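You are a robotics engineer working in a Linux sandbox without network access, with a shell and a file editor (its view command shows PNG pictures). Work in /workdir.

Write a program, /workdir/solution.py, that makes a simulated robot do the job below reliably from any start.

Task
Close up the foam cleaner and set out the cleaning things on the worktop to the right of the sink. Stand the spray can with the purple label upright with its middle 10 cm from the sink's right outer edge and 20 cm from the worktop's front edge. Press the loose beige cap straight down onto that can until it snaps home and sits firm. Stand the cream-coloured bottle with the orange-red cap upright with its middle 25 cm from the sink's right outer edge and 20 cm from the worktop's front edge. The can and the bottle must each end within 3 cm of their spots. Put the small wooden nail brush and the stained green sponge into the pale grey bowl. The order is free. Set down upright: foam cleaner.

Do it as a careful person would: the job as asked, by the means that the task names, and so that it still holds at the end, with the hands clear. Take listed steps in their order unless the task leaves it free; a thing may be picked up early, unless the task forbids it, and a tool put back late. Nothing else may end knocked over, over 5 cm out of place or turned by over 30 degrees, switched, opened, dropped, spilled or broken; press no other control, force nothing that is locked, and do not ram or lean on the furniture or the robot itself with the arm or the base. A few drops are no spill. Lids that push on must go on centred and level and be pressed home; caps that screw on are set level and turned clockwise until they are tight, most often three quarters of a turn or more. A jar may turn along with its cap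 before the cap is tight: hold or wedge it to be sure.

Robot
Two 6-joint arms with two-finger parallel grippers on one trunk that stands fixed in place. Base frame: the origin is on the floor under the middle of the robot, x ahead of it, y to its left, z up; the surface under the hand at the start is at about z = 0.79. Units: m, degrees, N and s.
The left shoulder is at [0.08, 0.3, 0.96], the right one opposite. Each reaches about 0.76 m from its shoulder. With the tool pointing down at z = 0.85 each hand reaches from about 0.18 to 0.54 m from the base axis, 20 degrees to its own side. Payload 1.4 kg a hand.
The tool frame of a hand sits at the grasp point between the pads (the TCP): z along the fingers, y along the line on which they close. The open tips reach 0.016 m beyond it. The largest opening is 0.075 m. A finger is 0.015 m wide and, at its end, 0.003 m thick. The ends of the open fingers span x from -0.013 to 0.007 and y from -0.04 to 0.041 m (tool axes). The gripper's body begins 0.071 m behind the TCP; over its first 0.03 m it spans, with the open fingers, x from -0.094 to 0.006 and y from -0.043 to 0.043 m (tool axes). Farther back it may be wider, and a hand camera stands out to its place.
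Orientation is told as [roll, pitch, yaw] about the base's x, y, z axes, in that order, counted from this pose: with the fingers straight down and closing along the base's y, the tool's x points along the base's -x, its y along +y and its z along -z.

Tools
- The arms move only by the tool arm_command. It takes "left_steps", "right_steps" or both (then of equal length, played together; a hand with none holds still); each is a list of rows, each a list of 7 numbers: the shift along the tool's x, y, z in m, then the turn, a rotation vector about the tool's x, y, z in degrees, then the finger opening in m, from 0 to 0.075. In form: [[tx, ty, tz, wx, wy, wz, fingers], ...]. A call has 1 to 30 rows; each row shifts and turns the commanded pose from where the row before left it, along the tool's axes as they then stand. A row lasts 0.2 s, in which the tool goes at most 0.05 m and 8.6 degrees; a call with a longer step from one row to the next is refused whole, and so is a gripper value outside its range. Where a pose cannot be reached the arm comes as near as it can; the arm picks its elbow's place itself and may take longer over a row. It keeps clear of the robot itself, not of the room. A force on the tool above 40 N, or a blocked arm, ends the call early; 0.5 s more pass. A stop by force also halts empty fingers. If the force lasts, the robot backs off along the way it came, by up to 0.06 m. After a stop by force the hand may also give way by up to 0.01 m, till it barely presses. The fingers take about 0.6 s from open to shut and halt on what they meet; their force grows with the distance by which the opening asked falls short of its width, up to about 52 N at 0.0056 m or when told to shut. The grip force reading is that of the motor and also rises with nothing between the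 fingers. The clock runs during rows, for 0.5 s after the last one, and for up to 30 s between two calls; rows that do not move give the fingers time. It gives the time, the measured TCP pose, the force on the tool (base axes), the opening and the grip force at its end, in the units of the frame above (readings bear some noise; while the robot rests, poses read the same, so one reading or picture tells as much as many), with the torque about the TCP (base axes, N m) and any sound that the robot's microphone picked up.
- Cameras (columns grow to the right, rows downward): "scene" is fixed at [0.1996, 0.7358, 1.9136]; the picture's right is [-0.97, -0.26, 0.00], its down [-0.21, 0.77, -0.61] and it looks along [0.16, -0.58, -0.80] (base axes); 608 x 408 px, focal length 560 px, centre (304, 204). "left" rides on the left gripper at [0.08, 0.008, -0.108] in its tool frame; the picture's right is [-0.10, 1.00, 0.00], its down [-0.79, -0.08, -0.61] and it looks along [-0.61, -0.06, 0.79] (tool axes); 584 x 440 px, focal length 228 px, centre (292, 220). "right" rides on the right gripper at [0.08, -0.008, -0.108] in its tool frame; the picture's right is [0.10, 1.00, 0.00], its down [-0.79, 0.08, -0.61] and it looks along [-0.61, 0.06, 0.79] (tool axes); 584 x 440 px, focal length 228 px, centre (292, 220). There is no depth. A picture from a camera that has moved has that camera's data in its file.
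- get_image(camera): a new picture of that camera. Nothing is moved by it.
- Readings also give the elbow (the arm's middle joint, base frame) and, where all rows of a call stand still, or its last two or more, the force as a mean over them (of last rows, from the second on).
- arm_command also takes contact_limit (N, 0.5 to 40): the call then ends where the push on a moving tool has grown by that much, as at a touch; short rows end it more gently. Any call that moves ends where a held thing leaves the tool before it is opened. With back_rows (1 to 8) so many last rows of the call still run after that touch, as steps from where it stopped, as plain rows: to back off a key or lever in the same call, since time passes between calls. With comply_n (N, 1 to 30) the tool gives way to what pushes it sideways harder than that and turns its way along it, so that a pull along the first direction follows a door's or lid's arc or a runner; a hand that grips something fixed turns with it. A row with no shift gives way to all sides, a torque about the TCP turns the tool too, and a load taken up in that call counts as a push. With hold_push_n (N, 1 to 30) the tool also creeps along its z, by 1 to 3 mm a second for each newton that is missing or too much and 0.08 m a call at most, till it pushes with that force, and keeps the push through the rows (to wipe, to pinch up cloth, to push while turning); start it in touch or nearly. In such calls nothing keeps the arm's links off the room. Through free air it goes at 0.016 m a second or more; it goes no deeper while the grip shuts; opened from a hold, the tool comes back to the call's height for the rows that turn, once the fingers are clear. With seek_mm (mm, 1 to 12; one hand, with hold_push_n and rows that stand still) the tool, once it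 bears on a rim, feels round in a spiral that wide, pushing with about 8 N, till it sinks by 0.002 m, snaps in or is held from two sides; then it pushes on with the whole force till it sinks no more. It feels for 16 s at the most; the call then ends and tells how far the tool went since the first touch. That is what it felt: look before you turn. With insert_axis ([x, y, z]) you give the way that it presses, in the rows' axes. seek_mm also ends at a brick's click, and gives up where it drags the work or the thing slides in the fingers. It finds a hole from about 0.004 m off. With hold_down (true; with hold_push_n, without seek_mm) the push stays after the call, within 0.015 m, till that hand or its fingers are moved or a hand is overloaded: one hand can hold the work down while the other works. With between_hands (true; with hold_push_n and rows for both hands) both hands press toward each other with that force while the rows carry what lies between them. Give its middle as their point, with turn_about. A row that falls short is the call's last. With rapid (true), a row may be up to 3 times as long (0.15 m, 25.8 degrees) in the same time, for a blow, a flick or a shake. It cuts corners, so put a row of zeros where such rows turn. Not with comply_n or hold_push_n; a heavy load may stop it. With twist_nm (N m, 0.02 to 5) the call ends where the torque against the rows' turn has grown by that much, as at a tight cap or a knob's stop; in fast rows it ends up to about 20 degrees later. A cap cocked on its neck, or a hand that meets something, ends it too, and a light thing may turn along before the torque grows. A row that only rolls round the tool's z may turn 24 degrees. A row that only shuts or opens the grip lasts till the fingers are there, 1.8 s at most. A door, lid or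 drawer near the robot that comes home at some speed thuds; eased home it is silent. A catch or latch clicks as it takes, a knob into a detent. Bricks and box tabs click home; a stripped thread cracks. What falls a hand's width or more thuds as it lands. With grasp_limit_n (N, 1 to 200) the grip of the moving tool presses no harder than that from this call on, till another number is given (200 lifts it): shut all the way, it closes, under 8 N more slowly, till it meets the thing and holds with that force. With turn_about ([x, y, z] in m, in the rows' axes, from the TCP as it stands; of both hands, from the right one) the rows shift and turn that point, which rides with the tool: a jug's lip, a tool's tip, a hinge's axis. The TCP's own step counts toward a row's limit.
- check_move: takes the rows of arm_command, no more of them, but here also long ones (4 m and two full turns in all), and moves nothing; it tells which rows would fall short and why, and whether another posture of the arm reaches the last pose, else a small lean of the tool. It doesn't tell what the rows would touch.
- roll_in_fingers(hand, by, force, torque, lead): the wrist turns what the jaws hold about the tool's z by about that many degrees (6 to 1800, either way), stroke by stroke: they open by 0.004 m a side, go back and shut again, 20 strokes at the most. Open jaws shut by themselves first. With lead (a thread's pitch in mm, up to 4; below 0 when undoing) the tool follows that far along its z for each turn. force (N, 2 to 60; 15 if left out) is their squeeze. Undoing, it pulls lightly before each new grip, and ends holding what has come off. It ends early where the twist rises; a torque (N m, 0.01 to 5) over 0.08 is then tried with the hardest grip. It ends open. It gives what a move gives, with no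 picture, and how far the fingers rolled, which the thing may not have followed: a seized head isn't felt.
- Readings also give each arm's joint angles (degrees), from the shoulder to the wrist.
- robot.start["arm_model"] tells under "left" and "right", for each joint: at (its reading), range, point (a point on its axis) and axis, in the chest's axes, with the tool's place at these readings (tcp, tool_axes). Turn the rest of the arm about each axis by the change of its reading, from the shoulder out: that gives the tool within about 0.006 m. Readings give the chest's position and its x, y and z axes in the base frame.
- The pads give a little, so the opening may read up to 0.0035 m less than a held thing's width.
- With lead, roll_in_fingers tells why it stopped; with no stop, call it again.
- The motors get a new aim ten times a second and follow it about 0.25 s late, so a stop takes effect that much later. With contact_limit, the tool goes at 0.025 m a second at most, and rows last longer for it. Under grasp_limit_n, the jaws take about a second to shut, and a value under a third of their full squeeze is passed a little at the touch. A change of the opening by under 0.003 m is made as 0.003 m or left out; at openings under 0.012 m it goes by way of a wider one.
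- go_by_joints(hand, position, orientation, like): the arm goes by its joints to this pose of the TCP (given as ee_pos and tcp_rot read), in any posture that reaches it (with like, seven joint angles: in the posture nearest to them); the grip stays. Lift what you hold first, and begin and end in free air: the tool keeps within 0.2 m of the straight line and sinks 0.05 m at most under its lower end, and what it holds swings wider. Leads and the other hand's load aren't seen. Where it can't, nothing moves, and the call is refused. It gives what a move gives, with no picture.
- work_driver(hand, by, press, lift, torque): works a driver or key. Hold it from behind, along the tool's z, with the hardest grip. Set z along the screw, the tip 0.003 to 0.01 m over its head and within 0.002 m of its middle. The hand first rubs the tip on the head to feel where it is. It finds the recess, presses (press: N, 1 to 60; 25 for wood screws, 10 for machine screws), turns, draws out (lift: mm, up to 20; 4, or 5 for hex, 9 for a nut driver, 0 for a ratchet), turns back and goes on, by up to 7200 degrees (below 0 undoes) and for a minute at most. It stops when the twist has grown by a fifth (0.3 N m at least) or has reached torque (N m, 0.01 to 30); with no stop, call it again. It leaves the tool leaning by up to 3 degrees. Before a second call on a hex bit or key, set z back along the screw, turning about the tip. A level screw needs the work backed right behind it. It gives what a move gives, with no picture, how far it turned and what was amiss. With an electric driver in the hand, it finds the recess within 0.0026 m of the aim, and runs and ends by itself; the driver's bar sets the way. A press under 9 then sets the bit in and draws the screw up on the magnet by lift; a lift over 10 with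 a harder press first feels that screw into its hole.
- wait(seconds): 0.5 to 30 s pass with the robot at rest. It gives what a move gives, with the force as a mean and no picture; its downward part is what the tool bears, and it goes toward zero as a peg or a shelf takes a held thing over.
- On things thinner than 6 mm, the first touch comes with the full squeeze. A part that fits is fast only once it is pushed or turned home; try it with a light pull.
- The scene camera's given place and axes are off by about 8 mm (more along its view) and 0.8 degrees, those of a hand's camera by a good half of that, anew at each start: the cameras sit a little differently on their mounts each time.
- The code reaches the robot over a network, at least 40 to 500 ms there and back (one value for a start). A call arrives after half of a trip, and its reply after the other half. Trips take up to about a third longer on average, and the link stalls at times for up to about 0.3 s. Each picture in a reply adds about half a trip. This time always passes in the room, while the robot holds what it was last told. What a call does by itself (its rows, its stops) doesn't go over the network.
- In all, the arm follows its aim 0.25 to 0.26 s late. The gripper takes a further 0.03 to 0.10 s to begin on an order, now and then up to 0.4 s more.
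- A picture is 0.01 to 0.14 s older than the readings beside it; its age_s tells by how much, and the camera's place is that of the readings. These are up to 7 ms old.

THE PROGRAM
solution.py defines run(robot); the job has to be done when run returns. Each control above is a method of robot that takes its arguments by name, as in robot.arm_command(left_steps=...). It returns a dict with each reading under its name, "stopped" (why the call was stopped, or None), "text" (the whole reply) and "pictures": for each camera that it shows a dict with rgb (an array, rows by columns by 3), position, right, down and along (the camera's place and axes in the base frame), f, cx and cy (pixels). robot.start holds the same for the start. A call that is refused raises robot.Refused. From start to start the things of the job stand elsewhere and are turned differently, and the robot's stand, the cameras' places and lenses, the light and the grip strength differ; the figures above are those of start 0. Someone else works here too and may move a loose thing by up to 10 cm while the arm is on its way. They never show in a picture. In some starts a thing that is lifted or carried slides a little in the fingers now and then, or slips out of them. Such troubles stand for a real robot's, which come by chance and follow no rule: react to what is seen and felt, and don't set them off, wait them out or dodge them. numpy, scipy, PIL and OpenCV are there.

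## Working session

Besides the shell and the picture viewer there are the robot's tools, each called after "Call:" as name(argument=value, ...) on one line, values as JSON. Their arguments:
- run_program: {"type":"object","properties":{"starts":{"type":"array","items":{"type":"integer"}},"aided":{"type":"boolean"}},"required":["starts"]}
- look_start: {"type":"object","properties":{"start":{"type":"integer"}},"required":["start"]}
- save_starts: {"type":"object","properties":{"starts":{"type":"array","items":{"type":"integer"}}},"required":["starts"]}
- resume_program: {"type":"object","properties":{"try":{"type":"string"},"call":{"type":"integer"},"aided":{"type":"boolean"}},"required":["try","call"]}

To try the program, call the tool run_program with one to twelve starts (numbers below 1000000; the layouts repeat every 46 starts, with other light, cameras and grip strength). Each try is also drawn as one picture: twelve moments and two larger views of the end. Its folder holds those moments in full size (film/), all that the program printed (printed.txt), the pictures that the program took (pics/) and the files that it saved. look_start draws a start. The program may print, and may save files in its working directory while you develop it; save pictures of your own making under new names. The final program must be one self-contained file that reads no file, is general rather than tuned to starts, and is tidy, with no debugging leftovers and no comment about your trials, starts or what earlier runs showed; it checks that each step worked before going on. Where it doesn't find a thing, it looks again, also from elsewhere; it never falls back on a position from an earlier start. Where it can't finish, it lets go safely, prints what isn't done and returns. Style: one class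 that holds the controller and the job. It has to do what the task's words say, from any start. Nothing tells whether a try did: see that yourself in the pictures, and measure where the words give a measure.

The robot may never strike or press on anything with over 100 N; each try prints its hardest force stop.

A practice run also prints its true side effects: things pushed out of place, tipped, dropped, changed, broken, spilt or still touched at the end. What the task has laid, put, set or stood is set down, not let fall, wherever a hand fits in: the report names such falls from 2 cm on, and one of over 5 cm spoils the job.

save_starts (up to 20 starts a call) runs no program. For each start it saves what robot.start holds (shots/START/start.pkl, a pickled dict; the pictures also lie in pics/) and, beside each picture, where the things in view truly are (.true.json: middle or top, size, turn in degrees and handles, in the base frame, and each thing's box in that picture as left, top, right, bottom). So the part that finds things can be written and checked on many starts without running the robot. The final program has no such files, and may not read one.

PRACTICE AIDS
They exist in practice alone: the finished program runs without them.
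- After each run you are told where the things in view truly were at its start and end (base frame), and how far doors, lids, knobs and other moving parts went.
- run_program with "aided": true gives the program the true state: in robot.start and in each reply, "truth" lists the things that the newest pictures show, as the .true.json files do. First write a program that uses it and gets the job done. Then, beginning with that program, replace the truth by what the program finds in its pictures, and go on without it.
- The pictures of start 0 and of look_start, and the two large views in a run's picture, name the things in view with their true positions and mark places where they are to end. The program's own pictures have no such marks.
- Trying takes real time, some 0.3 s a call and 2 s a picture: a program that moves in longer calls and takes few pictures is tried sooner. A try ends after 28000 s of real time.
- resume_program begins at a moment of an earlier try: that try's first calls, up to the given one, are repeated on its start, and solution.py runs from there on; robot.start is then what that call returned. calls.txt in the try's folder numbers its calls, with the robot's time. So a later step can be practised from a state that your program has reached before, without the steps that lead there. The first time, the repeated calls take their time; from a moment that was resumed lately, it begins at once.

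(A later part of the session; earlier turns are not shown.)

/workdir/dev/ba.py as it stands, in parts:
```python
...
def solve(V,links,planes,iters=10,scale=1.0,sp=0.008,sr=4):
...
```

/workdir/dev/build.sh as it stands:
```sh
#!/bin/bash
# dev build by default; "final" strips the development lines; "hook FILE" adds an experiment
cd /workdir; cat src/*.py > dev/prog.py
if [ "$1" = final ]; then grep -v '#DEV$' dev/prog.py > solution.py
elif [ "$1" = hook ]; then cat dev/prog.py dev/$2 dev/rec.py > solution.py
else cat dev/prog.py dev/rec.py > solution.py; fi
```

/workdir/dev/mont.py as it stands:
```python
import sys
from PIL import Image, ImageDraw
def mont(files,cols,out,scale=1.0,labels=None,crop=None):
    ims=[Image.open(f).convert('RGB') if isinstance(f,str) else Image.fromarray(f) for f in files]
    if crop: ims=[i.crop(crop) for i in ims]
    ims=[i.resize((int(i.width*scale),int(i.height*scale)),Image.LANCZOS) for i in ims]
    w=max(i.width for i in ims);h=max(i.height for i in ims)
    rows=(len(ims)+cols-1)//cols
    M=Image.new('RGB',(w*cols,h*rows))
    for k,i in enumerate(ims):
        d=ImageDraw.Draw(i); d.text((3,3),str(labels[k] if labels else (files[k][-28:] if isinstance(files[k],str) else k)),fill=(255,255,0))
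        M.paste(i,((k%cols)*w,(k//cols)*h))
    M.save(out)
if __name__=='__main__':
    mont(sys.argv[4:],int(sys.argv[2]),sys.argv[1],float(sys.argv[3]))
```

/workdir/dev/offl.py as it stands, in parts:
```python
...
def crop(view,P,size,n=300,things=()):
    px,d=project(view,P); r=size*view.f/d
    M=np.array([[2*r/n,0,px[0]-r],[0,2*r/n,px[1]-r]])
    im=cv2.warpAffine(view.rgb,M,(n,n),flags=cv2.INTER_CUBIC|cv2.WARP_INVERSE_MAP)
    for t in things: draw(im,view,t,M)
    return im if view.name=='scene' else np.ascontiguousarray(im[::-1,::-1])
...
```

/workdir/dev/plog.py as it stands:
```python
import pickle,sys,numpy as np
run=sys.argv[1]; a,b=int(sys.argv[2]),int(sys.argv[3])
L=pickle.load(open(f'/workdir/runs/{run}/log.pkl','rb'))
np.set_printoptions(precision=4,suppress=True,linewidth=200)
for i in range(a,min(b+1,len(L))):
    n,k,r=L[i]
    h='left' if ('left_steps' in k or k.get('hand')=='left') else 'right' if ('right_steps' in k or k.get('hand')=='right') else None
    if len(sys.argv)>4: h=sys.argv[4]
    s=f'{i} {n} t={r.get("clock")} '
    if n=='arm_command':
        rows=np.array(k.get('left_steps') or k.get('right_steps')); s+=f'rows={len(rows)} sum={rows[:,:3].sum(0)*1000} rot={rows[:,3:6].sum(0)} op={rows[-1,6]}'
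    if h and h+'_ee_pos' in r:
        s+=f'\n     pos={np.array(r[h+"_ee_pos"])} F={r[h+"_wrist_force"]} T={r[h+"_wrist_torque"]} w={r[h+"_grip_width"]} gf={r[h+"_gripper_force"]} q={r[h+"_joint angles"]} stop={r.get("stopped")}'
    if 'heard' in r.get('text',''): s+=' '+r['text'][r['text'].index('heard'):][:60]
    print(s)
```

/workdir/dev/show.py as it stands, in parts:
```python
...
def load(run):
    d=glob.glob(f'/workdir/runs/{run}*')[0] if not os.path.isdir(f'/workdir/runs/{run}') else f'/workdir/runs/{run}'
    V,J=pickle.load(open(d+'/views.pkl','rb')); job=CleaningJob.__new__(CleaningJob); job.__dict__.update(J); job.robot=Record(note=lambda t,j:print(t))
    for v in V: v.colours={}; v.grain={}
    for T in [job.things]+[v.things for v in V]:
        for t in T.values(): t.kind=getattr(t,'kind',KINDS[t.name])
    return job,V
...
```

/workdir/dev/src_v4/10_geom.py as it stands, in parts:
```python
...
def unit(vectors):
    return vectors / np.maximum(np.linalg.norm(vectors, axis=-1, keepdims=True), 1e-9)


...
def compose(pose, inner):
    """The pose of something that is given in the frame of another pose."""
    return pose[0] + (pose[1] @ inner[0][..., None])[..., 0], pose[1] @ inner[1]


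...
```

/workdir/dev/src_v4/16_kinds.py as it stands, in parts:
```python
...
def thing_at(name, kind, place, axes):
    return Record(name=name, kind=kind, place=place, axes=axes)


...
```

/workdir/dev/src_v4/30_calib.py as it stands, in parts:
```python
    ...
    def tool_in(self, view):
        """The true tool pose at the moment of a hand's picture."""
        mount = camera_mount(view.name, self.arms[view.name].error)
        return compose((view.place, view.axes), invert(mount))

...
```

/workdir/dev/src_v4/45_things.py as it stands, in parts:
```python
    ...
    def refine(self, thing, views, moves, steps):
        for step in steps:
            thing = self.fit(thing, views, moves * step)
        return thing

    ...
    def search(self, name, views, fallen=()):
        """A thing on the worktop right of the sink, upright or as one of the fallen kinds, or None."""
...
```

View /workdir/runs/020_start141/film.png

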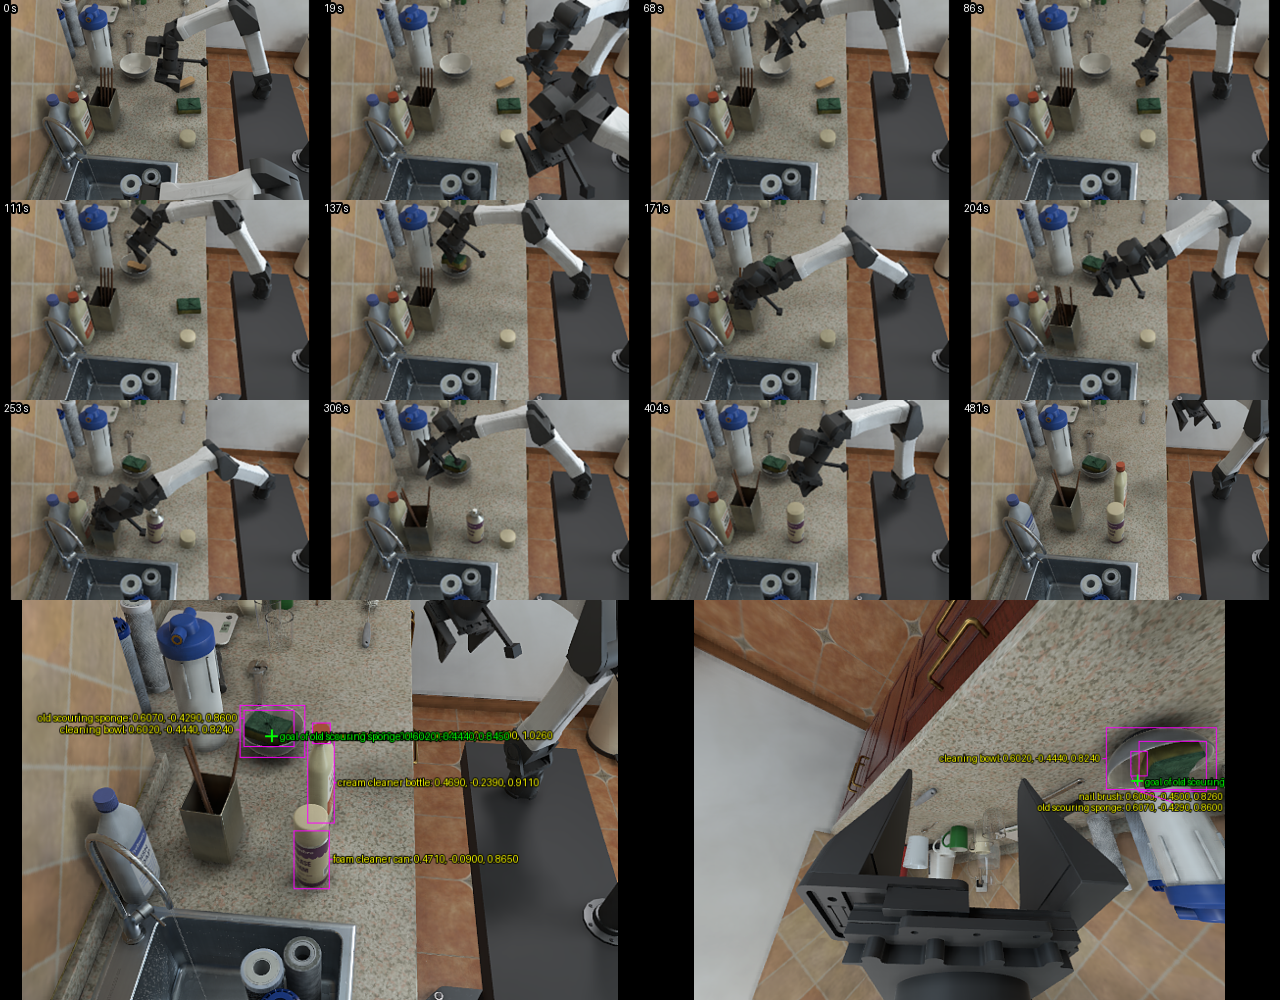

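```bash
cd /workdir; sed -n 118,134p runs/020_start141/notes.txt | cut -c1-150; python3 dev/plog.py 020_start141 133 143; grep -h -E "travel|holder" runs/020_start{95,101,147}/notes.txt | grep -A3 "gripped holder" | cut -c1-120; grep -i -E "side effects|chopstick" runs/020_start141/printed.txt | cut -c1-600
```

```text
127|41 recheck can [1.5 0.5 0. ] 0.43 0.94 1.45
127|41 stood can [4.5 1.4 0. ]
128|42 grip holder right 1.83 5 [ 30.  139.    8.    0.    5.5]
128|42 travel right [633.3 -17.6 995. ] room [34.1 18.6 18.6]
131|42   locate 110 [-1.1  1.  -0.2  0.1 -0.1  0.4]
131|43 recheck holder [ 1.  -0.4  0. ] 0.43 0.63 1.34
132|43   settle [-1.7 -0.8 -3.  -0.4  0.4 -0. ]
133|43   settle [ 0.5 -0.9 -0.5 -0.  -0.  -0.1]
134|43 gripped holder 2.60 53.20
135|43   lifted [ 0.7  0.3 -6.9] [-1.6, -1.0, -3.7]
136|44 travel right [ 677.6 -104.1  943. ] room [17.3  4.5  4.5]
139|44 TROUBLE stopped in row 14 (right hand): the held thing left the tool
140|44   lower 5.00 18.83 [5.9, 2.4, 1.9]
142|44 release holder [ 668.6 -156.   909.3] 5.66
146|45 search holder [651.6  35.8 790. ] -67.56 0.00 0.20 0.28 0.54 0.93
146|45 travel right [ 575.3 -201.6 1071. ] room [27.3 27.3 79. ]
148|45   locate 42 [ 0.2  1.7 -0.2 -0.   0.   0.3]
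133 arm_command t=251.2 rows=2 sum=[-2.9377  0.4976 -0.0814] rot=[-0.1414 -0.363   0.2656] op=0.03
     pos=[ 0.6591 -0.0194  0.9293] F=[-5.6, -3.1, -0.4] T=[-0.05, 0.04, -0.03] w=0.0299 gf=0.1 q=[30.9, 58.3, 0.0, 46.5, 20.2, 117.1, 13.9] stop=None
134 arm_command t=253.1 rows=2 sum=[0. 0. 0.] rot=[0. 0. 0.] op=0.0
     pos=[ 0.6598 -0.0188  0.9295] F=[-3.9, -2.3, 0.2] T=[0.0, 0.0, -0.11] w=0.0026 gf=53.2 q=[30.8, 58.4, 0.0, 46.3, 20.2, 116.9, 13.7] stop=None
135 arm_command t=255.2 rows=7 sum=[-42.0125   0.3991 -15.2151] rot=[-0.3905 -3.8882  1.9266] op=0.0
     pos=[ 0.66   -0.0179  0.9391] F=[-1.6, -1.0, -3.7] T=[0.1, 0.04, -0.04] w=0.0026 gf=53.4 q=[30.7, 58.7, 0.0, 43.3, 23.1, 116.3, 14.1] stop=None
136 get_image t=None 
137 arm_command t=260.0 rows=26 sum=[  1.0429 -86.1147  11.8276] rot=[3.527  0.0858 1.3124] op=0.0
     pos=[ 0.6604 -0.1146  1.0347] F=[0.0, 0.9, 0.4] T=[0.02, -0.01, 0.02] w=0.0 gf=40.9 q=[20.0, 37.7, 0.0, 64.0, 14.3, 101.7, 3.4] stop=stopped in row 14 (right hand): the held thing left the tool; the commanded pose is now the measured one
138 wait t=261.2 
139 go_by_joints t=262.1 
     pos=[ 0.6664 -0.1112  1.0484] F=[10.2, 3.2, 1.6] T=[0.0, 0.17, 0.06] w=0.0 gf=41.0 q=[20.2, 37.5, 0.0, 63.6, 11.7, 102.1, 3.4] stop=None
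140 arm_command t=263.2 rows=2 sum=[5.6772 0.3156 2.3189] rot=[-0.004  -0.0568  0.0137] op=0.0
     pos=[ 0.6676 -0.1119  1.0486] F=[5.9, 2.4, 1.9] T=[-0.02, 0.05, 0.02] w=0.0 gf=40.6 q=[20.1, 37.2, 0.0, 64.6, 10.2, 102.0, 3.4] stop=None
141 arm_command t=264.5 rows=3 sum=[-14.1234  -0.8261  -5.4598] rot=[ 0.0244  0.3809 -0.0859] op=0.0
     pos=[ 0.6678 -0.1128  1.0648] F=[-6.4, -2.7, -4.5] T=[0.07, -0.11, -0.02] w=0.0 gf=41.0 q=[20.0, 37.4, 0.0, 60.9, 13.6, 101.9, 3.3] stop=None
142 arm_command t=266.0 rows=4 sum=[33.6936  0.0173  6.671 ] rot=[ 0.1169  5.3447 -1.0963] op=0.0
     pos=[ 0.66   -0.114   1.0487] F=[-6.1, -2.6, -1.5] T=[0.02, -0.12, 0.01] w=0.0 gf=40.4 q=[20.1, 37.7, 0.0, 61.0, 17.0, 101.9, 3.4] stop=None
143 arm_command t=267.3 rows=2 sum=[0. 0. 0.] rot=[0. 0. 0.] op=0.03
     pos=[ 0.6597 -0.1151  1.0466] F=[-0.5, 1.0, 0.1] T=[-0.01, -0.01, 0.0] w=0.0299 gf=0.2 q=[20.0, 37.8, 0.0, 61.0, 17.4, 101.8, 3.4] stop=None
88|29 gripped holder 2.70 52.60
90|30 travel right [648.1 -24.6 943. ] room [ 8.3  8.3 20.6]
97|31 release holder [645.3 -70.1 789.7] 0.62
101|32 recheck holder [ 0. -1.  0.] 0.42 0.71 1.34
--
135|43 gripped holder 2.70 53.10
137|44 travel right [ 676.  -105.5  943. ] room [20.3  8.6 10.7]
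143|45 release holder [ 663.  -151.3  787.3] 0.16
147|46 recheck holder [3.5 2.5 0. ] 0.42 0.74 1.33
--
89|29 gripped holder 2.60 53.60
91|30 travel right [598.  -27.9 943. ] room [ 9.2  9.2 39. ]
98|31 release holder [586.1 -75.1 788.7] 0.35
102|32 recheck holder [-0.4  1.9  0. ] 0.40 0.84 1.34
--
137|43 gripped holder 2.60 53.80
139|44 travel right [ 678.  -107.9  943. ] room [24.7  9.   9. ]
145|45 release holder [ 668.1 -153.1  787.4] 0.35
149|46 recheck holder [1.5 4.3 0. ] 0.40 0.82 1.34
--
92|31 gripped holder 2.70 52.90
94|32 travel right [595.7 -29.  943. ] room [ 9.4  9.4 39. ]
100|33 release holder [583.1 -71.9 789.2] 0.64
104|34 recheck holder [-1.  0.  0.] 0.43 0.73 1.36
--
139|44 gripped holder 2.70 53.70
141|45 travel right [ 675.7 -109.   943. ] room [32.4 11.5 12.1]
147|46 release holder [ 663.3 -152.5  791.2] 0.19
151|47 recheck holder [ 1.  -0.2  0. ] 0.44 0.67 1.36
A try to put the chopstick holder back has failed: stopped in row 14 (right hand): the held thing left the tool.
```

```bash
cd /workdir; cat > dev/t_height.py <<'EOF'
import sys,glob,pickle,re,numpy as np,collections
from scipy.spatial.transform import Rotation as R
D=collections.defaultdict(list)
for pat in sys.argv[1:]:
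  for d in sorted(glob.glob(f'/workdir/runs/{pat}_*')):
    try: log=pickle.load(open(d+'/log.pkl','rb')); L=open(d+'/notes.txt').read().split('\n')
    except Exception: continue
    held=None
    for l in L:
        m=re.match(r'(\d+)\|\S+ +(\w+) ?(\w*)',l)
        if not m: continue
        if m[2]=='gripped': held=m[3]
        if m[2]=='release': held=None
        if m[2]=='travel' and held:
            i=int(m[1]); h=m[3]; j=i
            while h+'_tcp_rot' not in log[j][2]: j-=1
            A=R.from_euler('xyz',log[j][2][h+'_tcp_rot'],degrees=True).as_matrix()@np.diag([-1,1,-1.]); p=np.zeros(3); P=[p]
            for row in log[i+1][1][h+'_steps']:
                p=p+A@row[:3]; A=A@R.from_rotvec(row[3:6],degrees=True).as_matrix(); P.append(p)
            P=np.array(P); D[held].append((round((P[:,2].max()-max(0,P[-1,2]))*1000),d.split('start')[-1],float(l.split('room')[1].strip(' []').split()[1])))
for k,v in D.items(): print(k,' '.join(f'{b}:{a}/{c:.0f}' for a,b,c in v))
EOF
python3 dev/t_height.py 016 019 020
```

```text
brush 63:0/26 64:0/30 65:0/28 66:0/29 67:1/26 68:0/25 69:0/30 70:0/25 71:0/27 72:3/28 72:2/33 73:3/25 74:2/9 75:16/23 76:18/20 76:30/11 77:11/22 78:14/22 79:16/22 80:18/20 81:13/23 82:14/20 83:15/23 85:15/23 95:11/24 101:6/23 141:15/22 147:10/24 84:16/21 86:11/20 87:9/23 88:13/23 89:11/23 89:13/24 90:14/21 91:11/21 95:18/24
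sponge 63:8/22 64:7/27 65:5/27 66:4/24 67:13/14 68:8/18 69:13/11 70:13/26 71:10/27 72:12/24 73:6/19 74:12/27 75:35/12 76:22/12 77:26/12 78:23/12 79:32/12 80:28/12 81:26/12 82:37/12 83:37/12 85:33/12 95:26/12 101:20/12 141:23/12 147:22/12 84:26/12 86:27/12 87:28/12 88:25/12 89:27/12 90:23/12 91:27/12 95:23/12
can 63:0/19 64:0/22 65:0/14 66:0/33 67:0/20 68:3/25 69:0/41 70:0/16 71:0/30 72:1/33 73:0/34 74:0/12 75:0/18 76:2/18 77:0/26 78:0/37 79:0/38 80:0/36 81:0/23 82:0/41 83:0/35 85:0/36 101:12/4 101:0/45 141:0/21 147:10/4 84:0/32 86:0/33 87:0/31 88:0/45 89:2/25 90:0/39 91:0/32 95:0/18 95:0/48
cap 63:1/16 64:6/21 65:9/18 66:3/17 67:3/19 68:1/15 69:7/21 70:3/15 71:2/19 72:4/18 73:4/18 74:10/21 75:6/22 76:6/20 77:0/-16 78:3/19 79:5/22 80:6/22 81:9/24 82:4/20 83:7/21 85:4/18 95:0/-169 95:0/38 95:0/-183 95:0/39 101:3/17 101:7/21 141:7/19 147:5/19 84:5/19 86:7/21 87:6/17 88:5/19 89:8/22 90:8/22 91:5/20 95:3/19
bottle 63:51/9 64:52/6 65:63/1 66:67/4 67:58/6 68:49/2 69:21/7 70:51/11 71:69/2 72:58/4 73:68/6 74:55/9 75:30/10 76:57/10 76:8/19 77:49/5 78:25/12 79:34/3 80:32/5 81:20/8 82:62/6 83:76/9 85:55/3 95:1/5 95:1/15 101:31/0 141:60/-2 147:51/0 84:59/6 86:7/6 87:38/3 88:57/2 89:76/7 90:46/8 91:67/6 95:36/-5
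holder 101:8/9 101:39/9 141:10/9 141:80/4 141:95/4 147:9/9 147:24/12 95:2/8 95:0/9
```

```bash
cd /workdir; bash dev/build.sh; cat dev/t_held3.py | head -40; cat dev/offl.py | head -40; cat dev/t_cap.py
```

```text
from show import *
import re
for run in sys.argv[1:]:
    job,V=load(run); job.kinds=dict(KINDS); L=[]
    job.robot=Record(note=lambda t,j:L.append(t))
    for l in open(f'/workdir/runs/{run}/notes.txt'):
        m=re.match(r'\d+\|(\d+) held (\w+) (\S+)',l)
        if not m or not KINDS[m[2]].grip.tracked: continue
        k,n,w=int(m[1]),m[2],float(m[3])/1000; v=V[k]
        arm=job.arms[v.name]=v.arms[v.name]; job.reading={v.name+'_grip_width':w}
        tool=job.tool_in(v); cl=np.ones(v.rgb.shape[:2],np.uint8)
        for part in gripper_parts(w): cv2.fillConvexPoly(cl,cv2.convexHull(project(v,tool[0]+part@tool[1].T)[0].astype(np.int32)),0)
        v.clear=cv2.erode(cl,np.ones((5,5),np.uint8))
        L.clear(); t=time.time(); job.track(arm,v)
        if len(L)>1 or float(L[0].split('slid')[0].split()[-1])<0.22: print(run[-2:],k,*L,'%.1fs'%(time.time()-t))
import sys,pickle,json,time,glob,os
sys.path.insert(0,'/workdir/dev')
from prog import *
import prog
from mont import mont
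np.set_printoptions(precision=4,suppress=True,linewidth=200)
def truth(s):
    T={}
    for c in ['scene','right','left']:
        for t in json.load(open(f'/workdir/shots/{s%46}/pics/000_{c}.true.json'))['things']: T.setdefault(t['name'],t)
    o={k:np.array([*T[n]['centre'][:2],T[n].get('yaw',9)]) for k,n in dict(can='foam cleaner can',bottle='cream cleaner bottle',brush='nail brush',sponge='old scouring sponge',bowl='cleaning bowl').items()}
    c=o['sponge'][:2]-[0.08,-0.26]; o['corner']=c; o['cap']=np.r_[c+[.08,-.09],0]; o['holder']=np.r_[c+[.404,-.159],-94]
    return o
def survey(s):
    log=pickle.load(open(f'/workdir/runs/005_start{s}/log.pkl','rb'))
    job=CleaningJob(Record(start=log[0][2],note=lambda t,j:print(t))); V=[]
    for kind,a,r in log:
        if 'left_ee_pos' in r: job.reading=r
        for c,p in r.get('pictures',{}).items():
            if not(c=='scene' and kind=='start'): V.append(job.make_view(c,p))
    return job,V
STARTS=[1,3,5,6,11,14,16,34,35,39,40,42]
def cal(s):
    d,V=pickle.load(open(f'/tmp/cal{s}.pkl','rb'))
    job=CleaningJob.__new__(CleaningJob); job.__dict__.update(d); job.kinds=dict(KINDS); job.robot=Record(note=lambda t,j:print(t))
    return job,V
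def draw(im,view,thing,M=None,col=(255,0,0),outlines=None):
    for o in outlines or getattr(thing,'kind',KINDS[thing.name]).outlines:
        px,d=project(view,thing.place+o@thing.axes.T)
        if d.min()<0.02: continue
        if M is not None: px=(px-M[:,2])/M[0,0]
        cv2.polylines(im,[cv2.convexHull((px*16).astype(np.int32))],True,col,1,cv2.LINE_AA,4)
def crop(view,P,size,n=300,things=()):
    px,d=project(view,P); r=size*view.f/d
    M=np.array([[2*r/n,0,px[0]-r],[0,2*r/n,px[1]-r]])
    im=cv2.warpAffine(view.rgb,M,(n,n),flags=cv2.INTER_CUBIC|cv2.WARP_INVERSE_MAP)
    for t in things: draw(im,view,t,M)
    return im if view.name=='scene' else np.ascontiguousarray(im[::-1,::-1])
def true_things(s,job,V):
    T=truth(s); mk=lambda n,off:Record(name=n,place=np.r_[T[n][:2]+off,TOP],axes=turn(2,T[n][2]))
from show import *
import re
ims=[];lab=[]
for run in sys.argv[1:]:
    job,V=load(run); N=open(f'/workdir/runs/{run}/notes.txt').read()
    k=int(re.search(r'\|(\d+) release cap',N)[1])
    for i in (k-2,k-1,k,k+1):
        v=V[i]; T=[]
        if i<=k:
            a=V[i+1].arms[v.name].held if i<k else v.arms[v.name].held
            tool=compose((v.place,v.axes),invert(camera_mount(v.name,v.arms[v.name].error))); p,R=compose(tool,(a.place,a.axes))
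            T=[Record(name='cap',kind=KINDS['cap'],place=p,axes=R)]; P=p+0.01*UP
        else: P=v.things['cap'].place; T=[v.things['cap']]
        ims.append(crop(v,P,0.065,300,T+[V[i+1].things['can']])); lab.append(run[9:]+' %d'%i)
mont(ims,4,'/tmp/m.png',1,labels=lab)
```

```bash
cd /workdir/dev; cat > t_oval.py <<'EOF'
from show import *
import re
out=collections.defaultdict(list); ims=[]
def fit(job,v,arm,w,wide,narrow):
    held,tool=arm.held,job.tool_in(v)
    place,axes=compose(tool,(held.place,held.axes)); across,closing,along=tool[1].T
    level=unit(np.cross(closing,UP)); sq=max(1-(w+0.003)/0.061,0)
    oval=np.eye(3)+sq*(wide*np.outer(level,level)-narrow*np.outer(closing,closing))
    moves=np.array([np.r_[across,0,0,0],np.r_[along,0,0,0],8*np.r_[np.cross(closing,place-tool[0]),closing]])
    t=job.refine(thing_at('cap',KINDS['cap'],place,oval@axes),[v],moves,(0.0012,0.0006,0.0003))
    A=np.linalg.solve(oval,t.axes); fw=level*np.sign(level@along); d=t.place+0.029*A[:,2]-tool[0]
    return np.array([d@fw*1000,d[2]*1000,np.degrees(A[:,2]@fw),t.support]),t
for d in sorted(glob.glob('/workdir/runs/020_*')):
    run=d.split('/')[-1]; job,V=load(run); job.kinds=dict(KINDS); job.things={}
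    H=[(int(m[1]),float(m[2])/1000) for m in re.finditer(r'\|(\d+) held cap (\S+)',open(d+'/notes.txt').read())][:3]
    row=[]
    for j,(k,w) in enumerate(H):
        v=V[k]; arm=job.arms[v.name]=v.arms[v.name]
        for wide,narrow in ([(1,1),(0.5,1),(0,1),(0,0),(-0.5,1)] if j<2 else [(0,0)]):
            r,t=fit(job,v,arm,w,wide,narrow); out[j,wide,narrow].append(r)
            if run[-2:]=='95' and (wide,narrow) in((1,1),(0,0)): ims.append(crop(v,t.place+0.02*UP,0.055,380,[t]))
for k,r in out.items(): print(k,np.round(np.mean(r,0),1),np.round(np.std(r,0),1))
mont(ims,3,'/tmp/m.png',1)
EOF
python3 t_oval.py
```

```text
(0, 1, 1) [ 2.7 -1.8  2.8 31.8] [1.6 2.  1.  3.2]
(0, 0.5, 1) [ 0.8 -1.3  2.1 31.4] [1.5 1.8 1.1 2.6]
(0, 0, 1) [-1.1 -1.1  0.3 30.3] [2.  1.9 2.2 2.2]
(0, 0, 0) [-2.3  0.1  2.4 23.4] [1.8 1.8 0.5 1.8]
(0, -0.5, 1) [-3.8 -0.3 -1.2 28.8] [1.5 1.8 2.4 1.8]
(1, 1, 1) [ 2.5 -1.5  1.9 37. ] [1.3 1.5 0.9 2.6]
(1, 0.5, 1) [ 0.5 -1.   1.1 36.5] [1.3 1.6 1.3 2.7]
(1, 0, 1) [-1.9 -0.5 -0.1 35.6] [1.3 1.8 1.9 2.6]
(1, 0, 0) [-1.5 -0.5  1.  27. ] [1.2 1.4 1.1 1.6]
(1, -0.5, 1) [-4.5  0.6 -0.6 34. ] [1.1 1.4 1.3 3. ]
(2, 0, 0) [-3.1  0.3 -0.2 40.7] [1.2 1.2 0.8 1.6]
```

View /tmp/m.png

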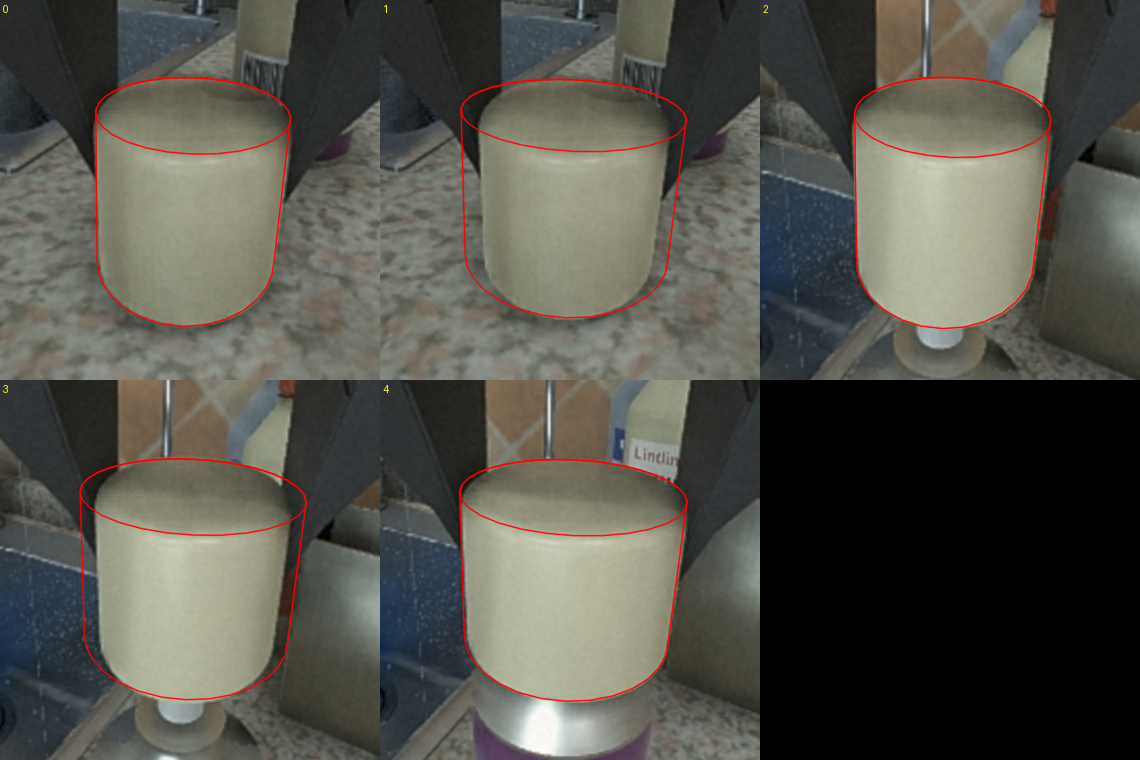

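```bash
cd /workdir; cat > dev/t_press.py <<'EOF'
import re,glob,sys,numpy as np
for pat in sys.argv[1:]:
  for f in sorted(glob.glob(f'/workdir/runs/{pat}_*/notes.txt')):
    P=[(int(m[1]),np.array(m[2].split(),float),m[3]=='True') for m in re.finditer(r'press (\d+) \[(.*?)\] \[.*?\] (\w+)',open(f).read())]
    if P: print(f.split('/')[-2][9:].rjust(4),' '.join('%d:%.0f/%.0f%s'%(n,np.hypot(*p[:2]),p[2],'*' if s else '') for n,p,s in P))
EOF
python3 dev/t_press.py 015 016 019 020
```

```text
  49 3:3/1 7:3/2 11:3/1* 15:4/2*
  53 3:2/4 7:2/4 11:1/4* 15:1/5*
  55 3:0/1* 7:1/2* 11:1/3* 15:2/3*
  56 3:3/2 7:3/4 11:3/5 15:3/5* 19:2/5*
  57 3:1/1 7:1/1 11:1/0* 15:0/1*
  61 3:1/1 7:1/1 11:2/1* 15:2/2*
  63 3:1/2 7:1/2 11:1/1* 15:1/2*
  64 3:2/6 7:2/6 11:1/6 15:1/7 19:3/5 23:2/1 27:10/-4* 31:10/-3*
  65 3:2/1 7:2/2 11:2/1* 15:2/1*
  66 3:0/1* 7:1/2* 11:1/3* 15:2/4*
  67 3:1/-0* 7:3/0* 11:2/-0* 15:3/0*
  68 3:2/0 7:2/1 11:3/1* 15:2/1*
  69 3:1/-1* 7:1/-1* 11:1/-1* 15:1/-0*
  70 3:0/-1 7:1/-0 11:1/-1* 15:1/-0*
  71 3:1/1 7:1/2 11:2/2 15:2/2* 19:3/3*
  72 3:1/1 7:1/2 11:1/1* 15:1/2*
  73 3:1/1 7:1/2 11:2/1* 15:2/1*
  74 3:0/1 7:1/1 11:1/1* 15:1/1*
  75 3:3/1* 7:4/1* 11:4/2* 15:5/3*
  76 3:1/0* 7:2/-0* 11:1/0* 15:2/0*
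  77 3:1/1* 7:1/2* 11:1/2* 15:2/3*
  78 3:1/-1 7:2/-1 11:2/-1* 15:2/-1*
  79 3:2/1* 7:2/1* 11:2/2* 15:3/2*
  80 3:1/1 7:0/1 11:1/1* 15:1/1*
  81 3:1/3 7:1/3 11:2/2* 15:2/3*
  82 3:2/1 7:3/2 11:3/2* 15:3/2*
  83 3:1/0 7:1/0 11:2/0* 15:1/0*
  85 3:1/0* 7:1/1* 11:1/1* 15:0/2*
 101 3:1/11 7:2/10 11:8/7 15:11/6 19:19/-2 23:20/-4 27:20/-7 31:21/-6
 141 3:1/1* 7:2/2* 11:2/2* 15:2/3*
 147 3:5/0 7:5/1 11:6/1* 15:6/1*
  84 3:0/1* 7:1/1* 11:1/1* 15:2/2*
  86 3:1/0* 7:1/0* 11:2/0* 15:2/-0*
  87 3:1/-1* 7:2/-0* 11:2/0* 15:2/1*
  88 3:3/2* 7:3/2* 11:3/3* 15:3/4*
  89 3:2/0* 7:2/0* 11:3/1* 15:3/1*
  90 3:1/0 7:1/0 11:2/-0* 15:1/0*
  91 3:2/-1* 7:3/-0* 11:3/0* 15:3/1*
  95 3:0/10 7:2/10 11:5/10 15:11/7 19:26/-3 23:27/-8 27:28/-8 31:55/-43
```

```bash
cd /workdir; python3 - <<'EOF'
import pickle,glob,re
for d in sorted(glob.glob('runs/020_*')+glob.glob('runs/019_start7*')):
    try: log=pickle.load(open(d+'/log.pkl','rb'))
    except: continue
    N=open(d+'/notes.txt').read()
    rel=int(re.search(r'(\d+)\|\d+ release cap',N)[1]); p=re.search(r'(\d+)\|\d+ press 3 ',N); p=int(p[1])
    print(d[14:],'release',rel,'press3',p,[(i,re.search(r'heard[^\n]*',r['text'])[0][:60],[r[k] for k in r if k.endswith('wrist_force')]) for i,(n,k,r) in enumerate(log) if 'heard' in r.get('text','') and i>rel-6 and i<p+8])
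EOF
```

```text
75 release 121 press3 130 [(129, 'heard: snap', [[4.4, -2.6, 4.6], [0.7, -0.6, 0.1]])]
76 release 158 press3 165 [(164, 'heard: snap', [[-2.0, -0.9, -1.3], [2.4, 2.2, 2.4]])]
77 release 119 press3 127 [(126, 'heard: snap', [[5.1, -3.4, 3.5], [-1.4, 0.9, -1.4]])]
78 release 131 press3 139 [(141, 'heard: snap', [[0.6, -0.5, -0.3], [-1.1, -0.6, 10.8]])]
79 release 125 press3 132 [(131, 'heard: snap', [[5.5, -2.8, 2.4], [-0.8, 1.2, -0.7]])]
101 release 170 press3 178 []
141 release 196 press3 203 [(202, 'heard: snap', [[-1.5, -0.4, 0.5], [4.5, 3.4, 2.7]])]
147 release 177 press3 186 [(188, 'heard: snap', [[-0.2, 0.0, 0.6], [0.4, 0.6, 12.6]])]
84 release 116 press3 123 [(122, 'heard: snap', [[-0.6, -0.2, 0.0], [5.5, 3.7, 4.4]])]
86 release 116 press3 123 [(122, 'heard: snap', [[4.8, -0.8, 2.6], [-1.3, 1.0, -1.6]])]
87 release 124 press3 131 [(130, 'heard: snap', [[6.9, -3.4, 3.3], [-0.5, 0.9, -1.0]])]
88 release 119 press3 129 [(128, 'heard: snap', [[-0.9, 0.5, 0.1], [8.1, 5.0, 6.1]])]
89 release 148 press3 156 [(155, 'heard: snap', [[10.3, -6.6, 5.2], [0.7, -0.4, -0.5]])]
90 release 125 press3 133 [(135, 'heard: snap', [[-0.3, -1.1, 0.0], [0.1, 0.9, 11.3]])]
91 release 128 press3 137 [(136, 'heard: snap', [[-0.2, -0.4, -0.5], [4.1, 3.8, 3.6]])]
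95 release 169 press3 176 [(183, 'heard: click', [[-0.9, -0.1, -0.2], [-5.3, -3.9, 21.2]])]
```

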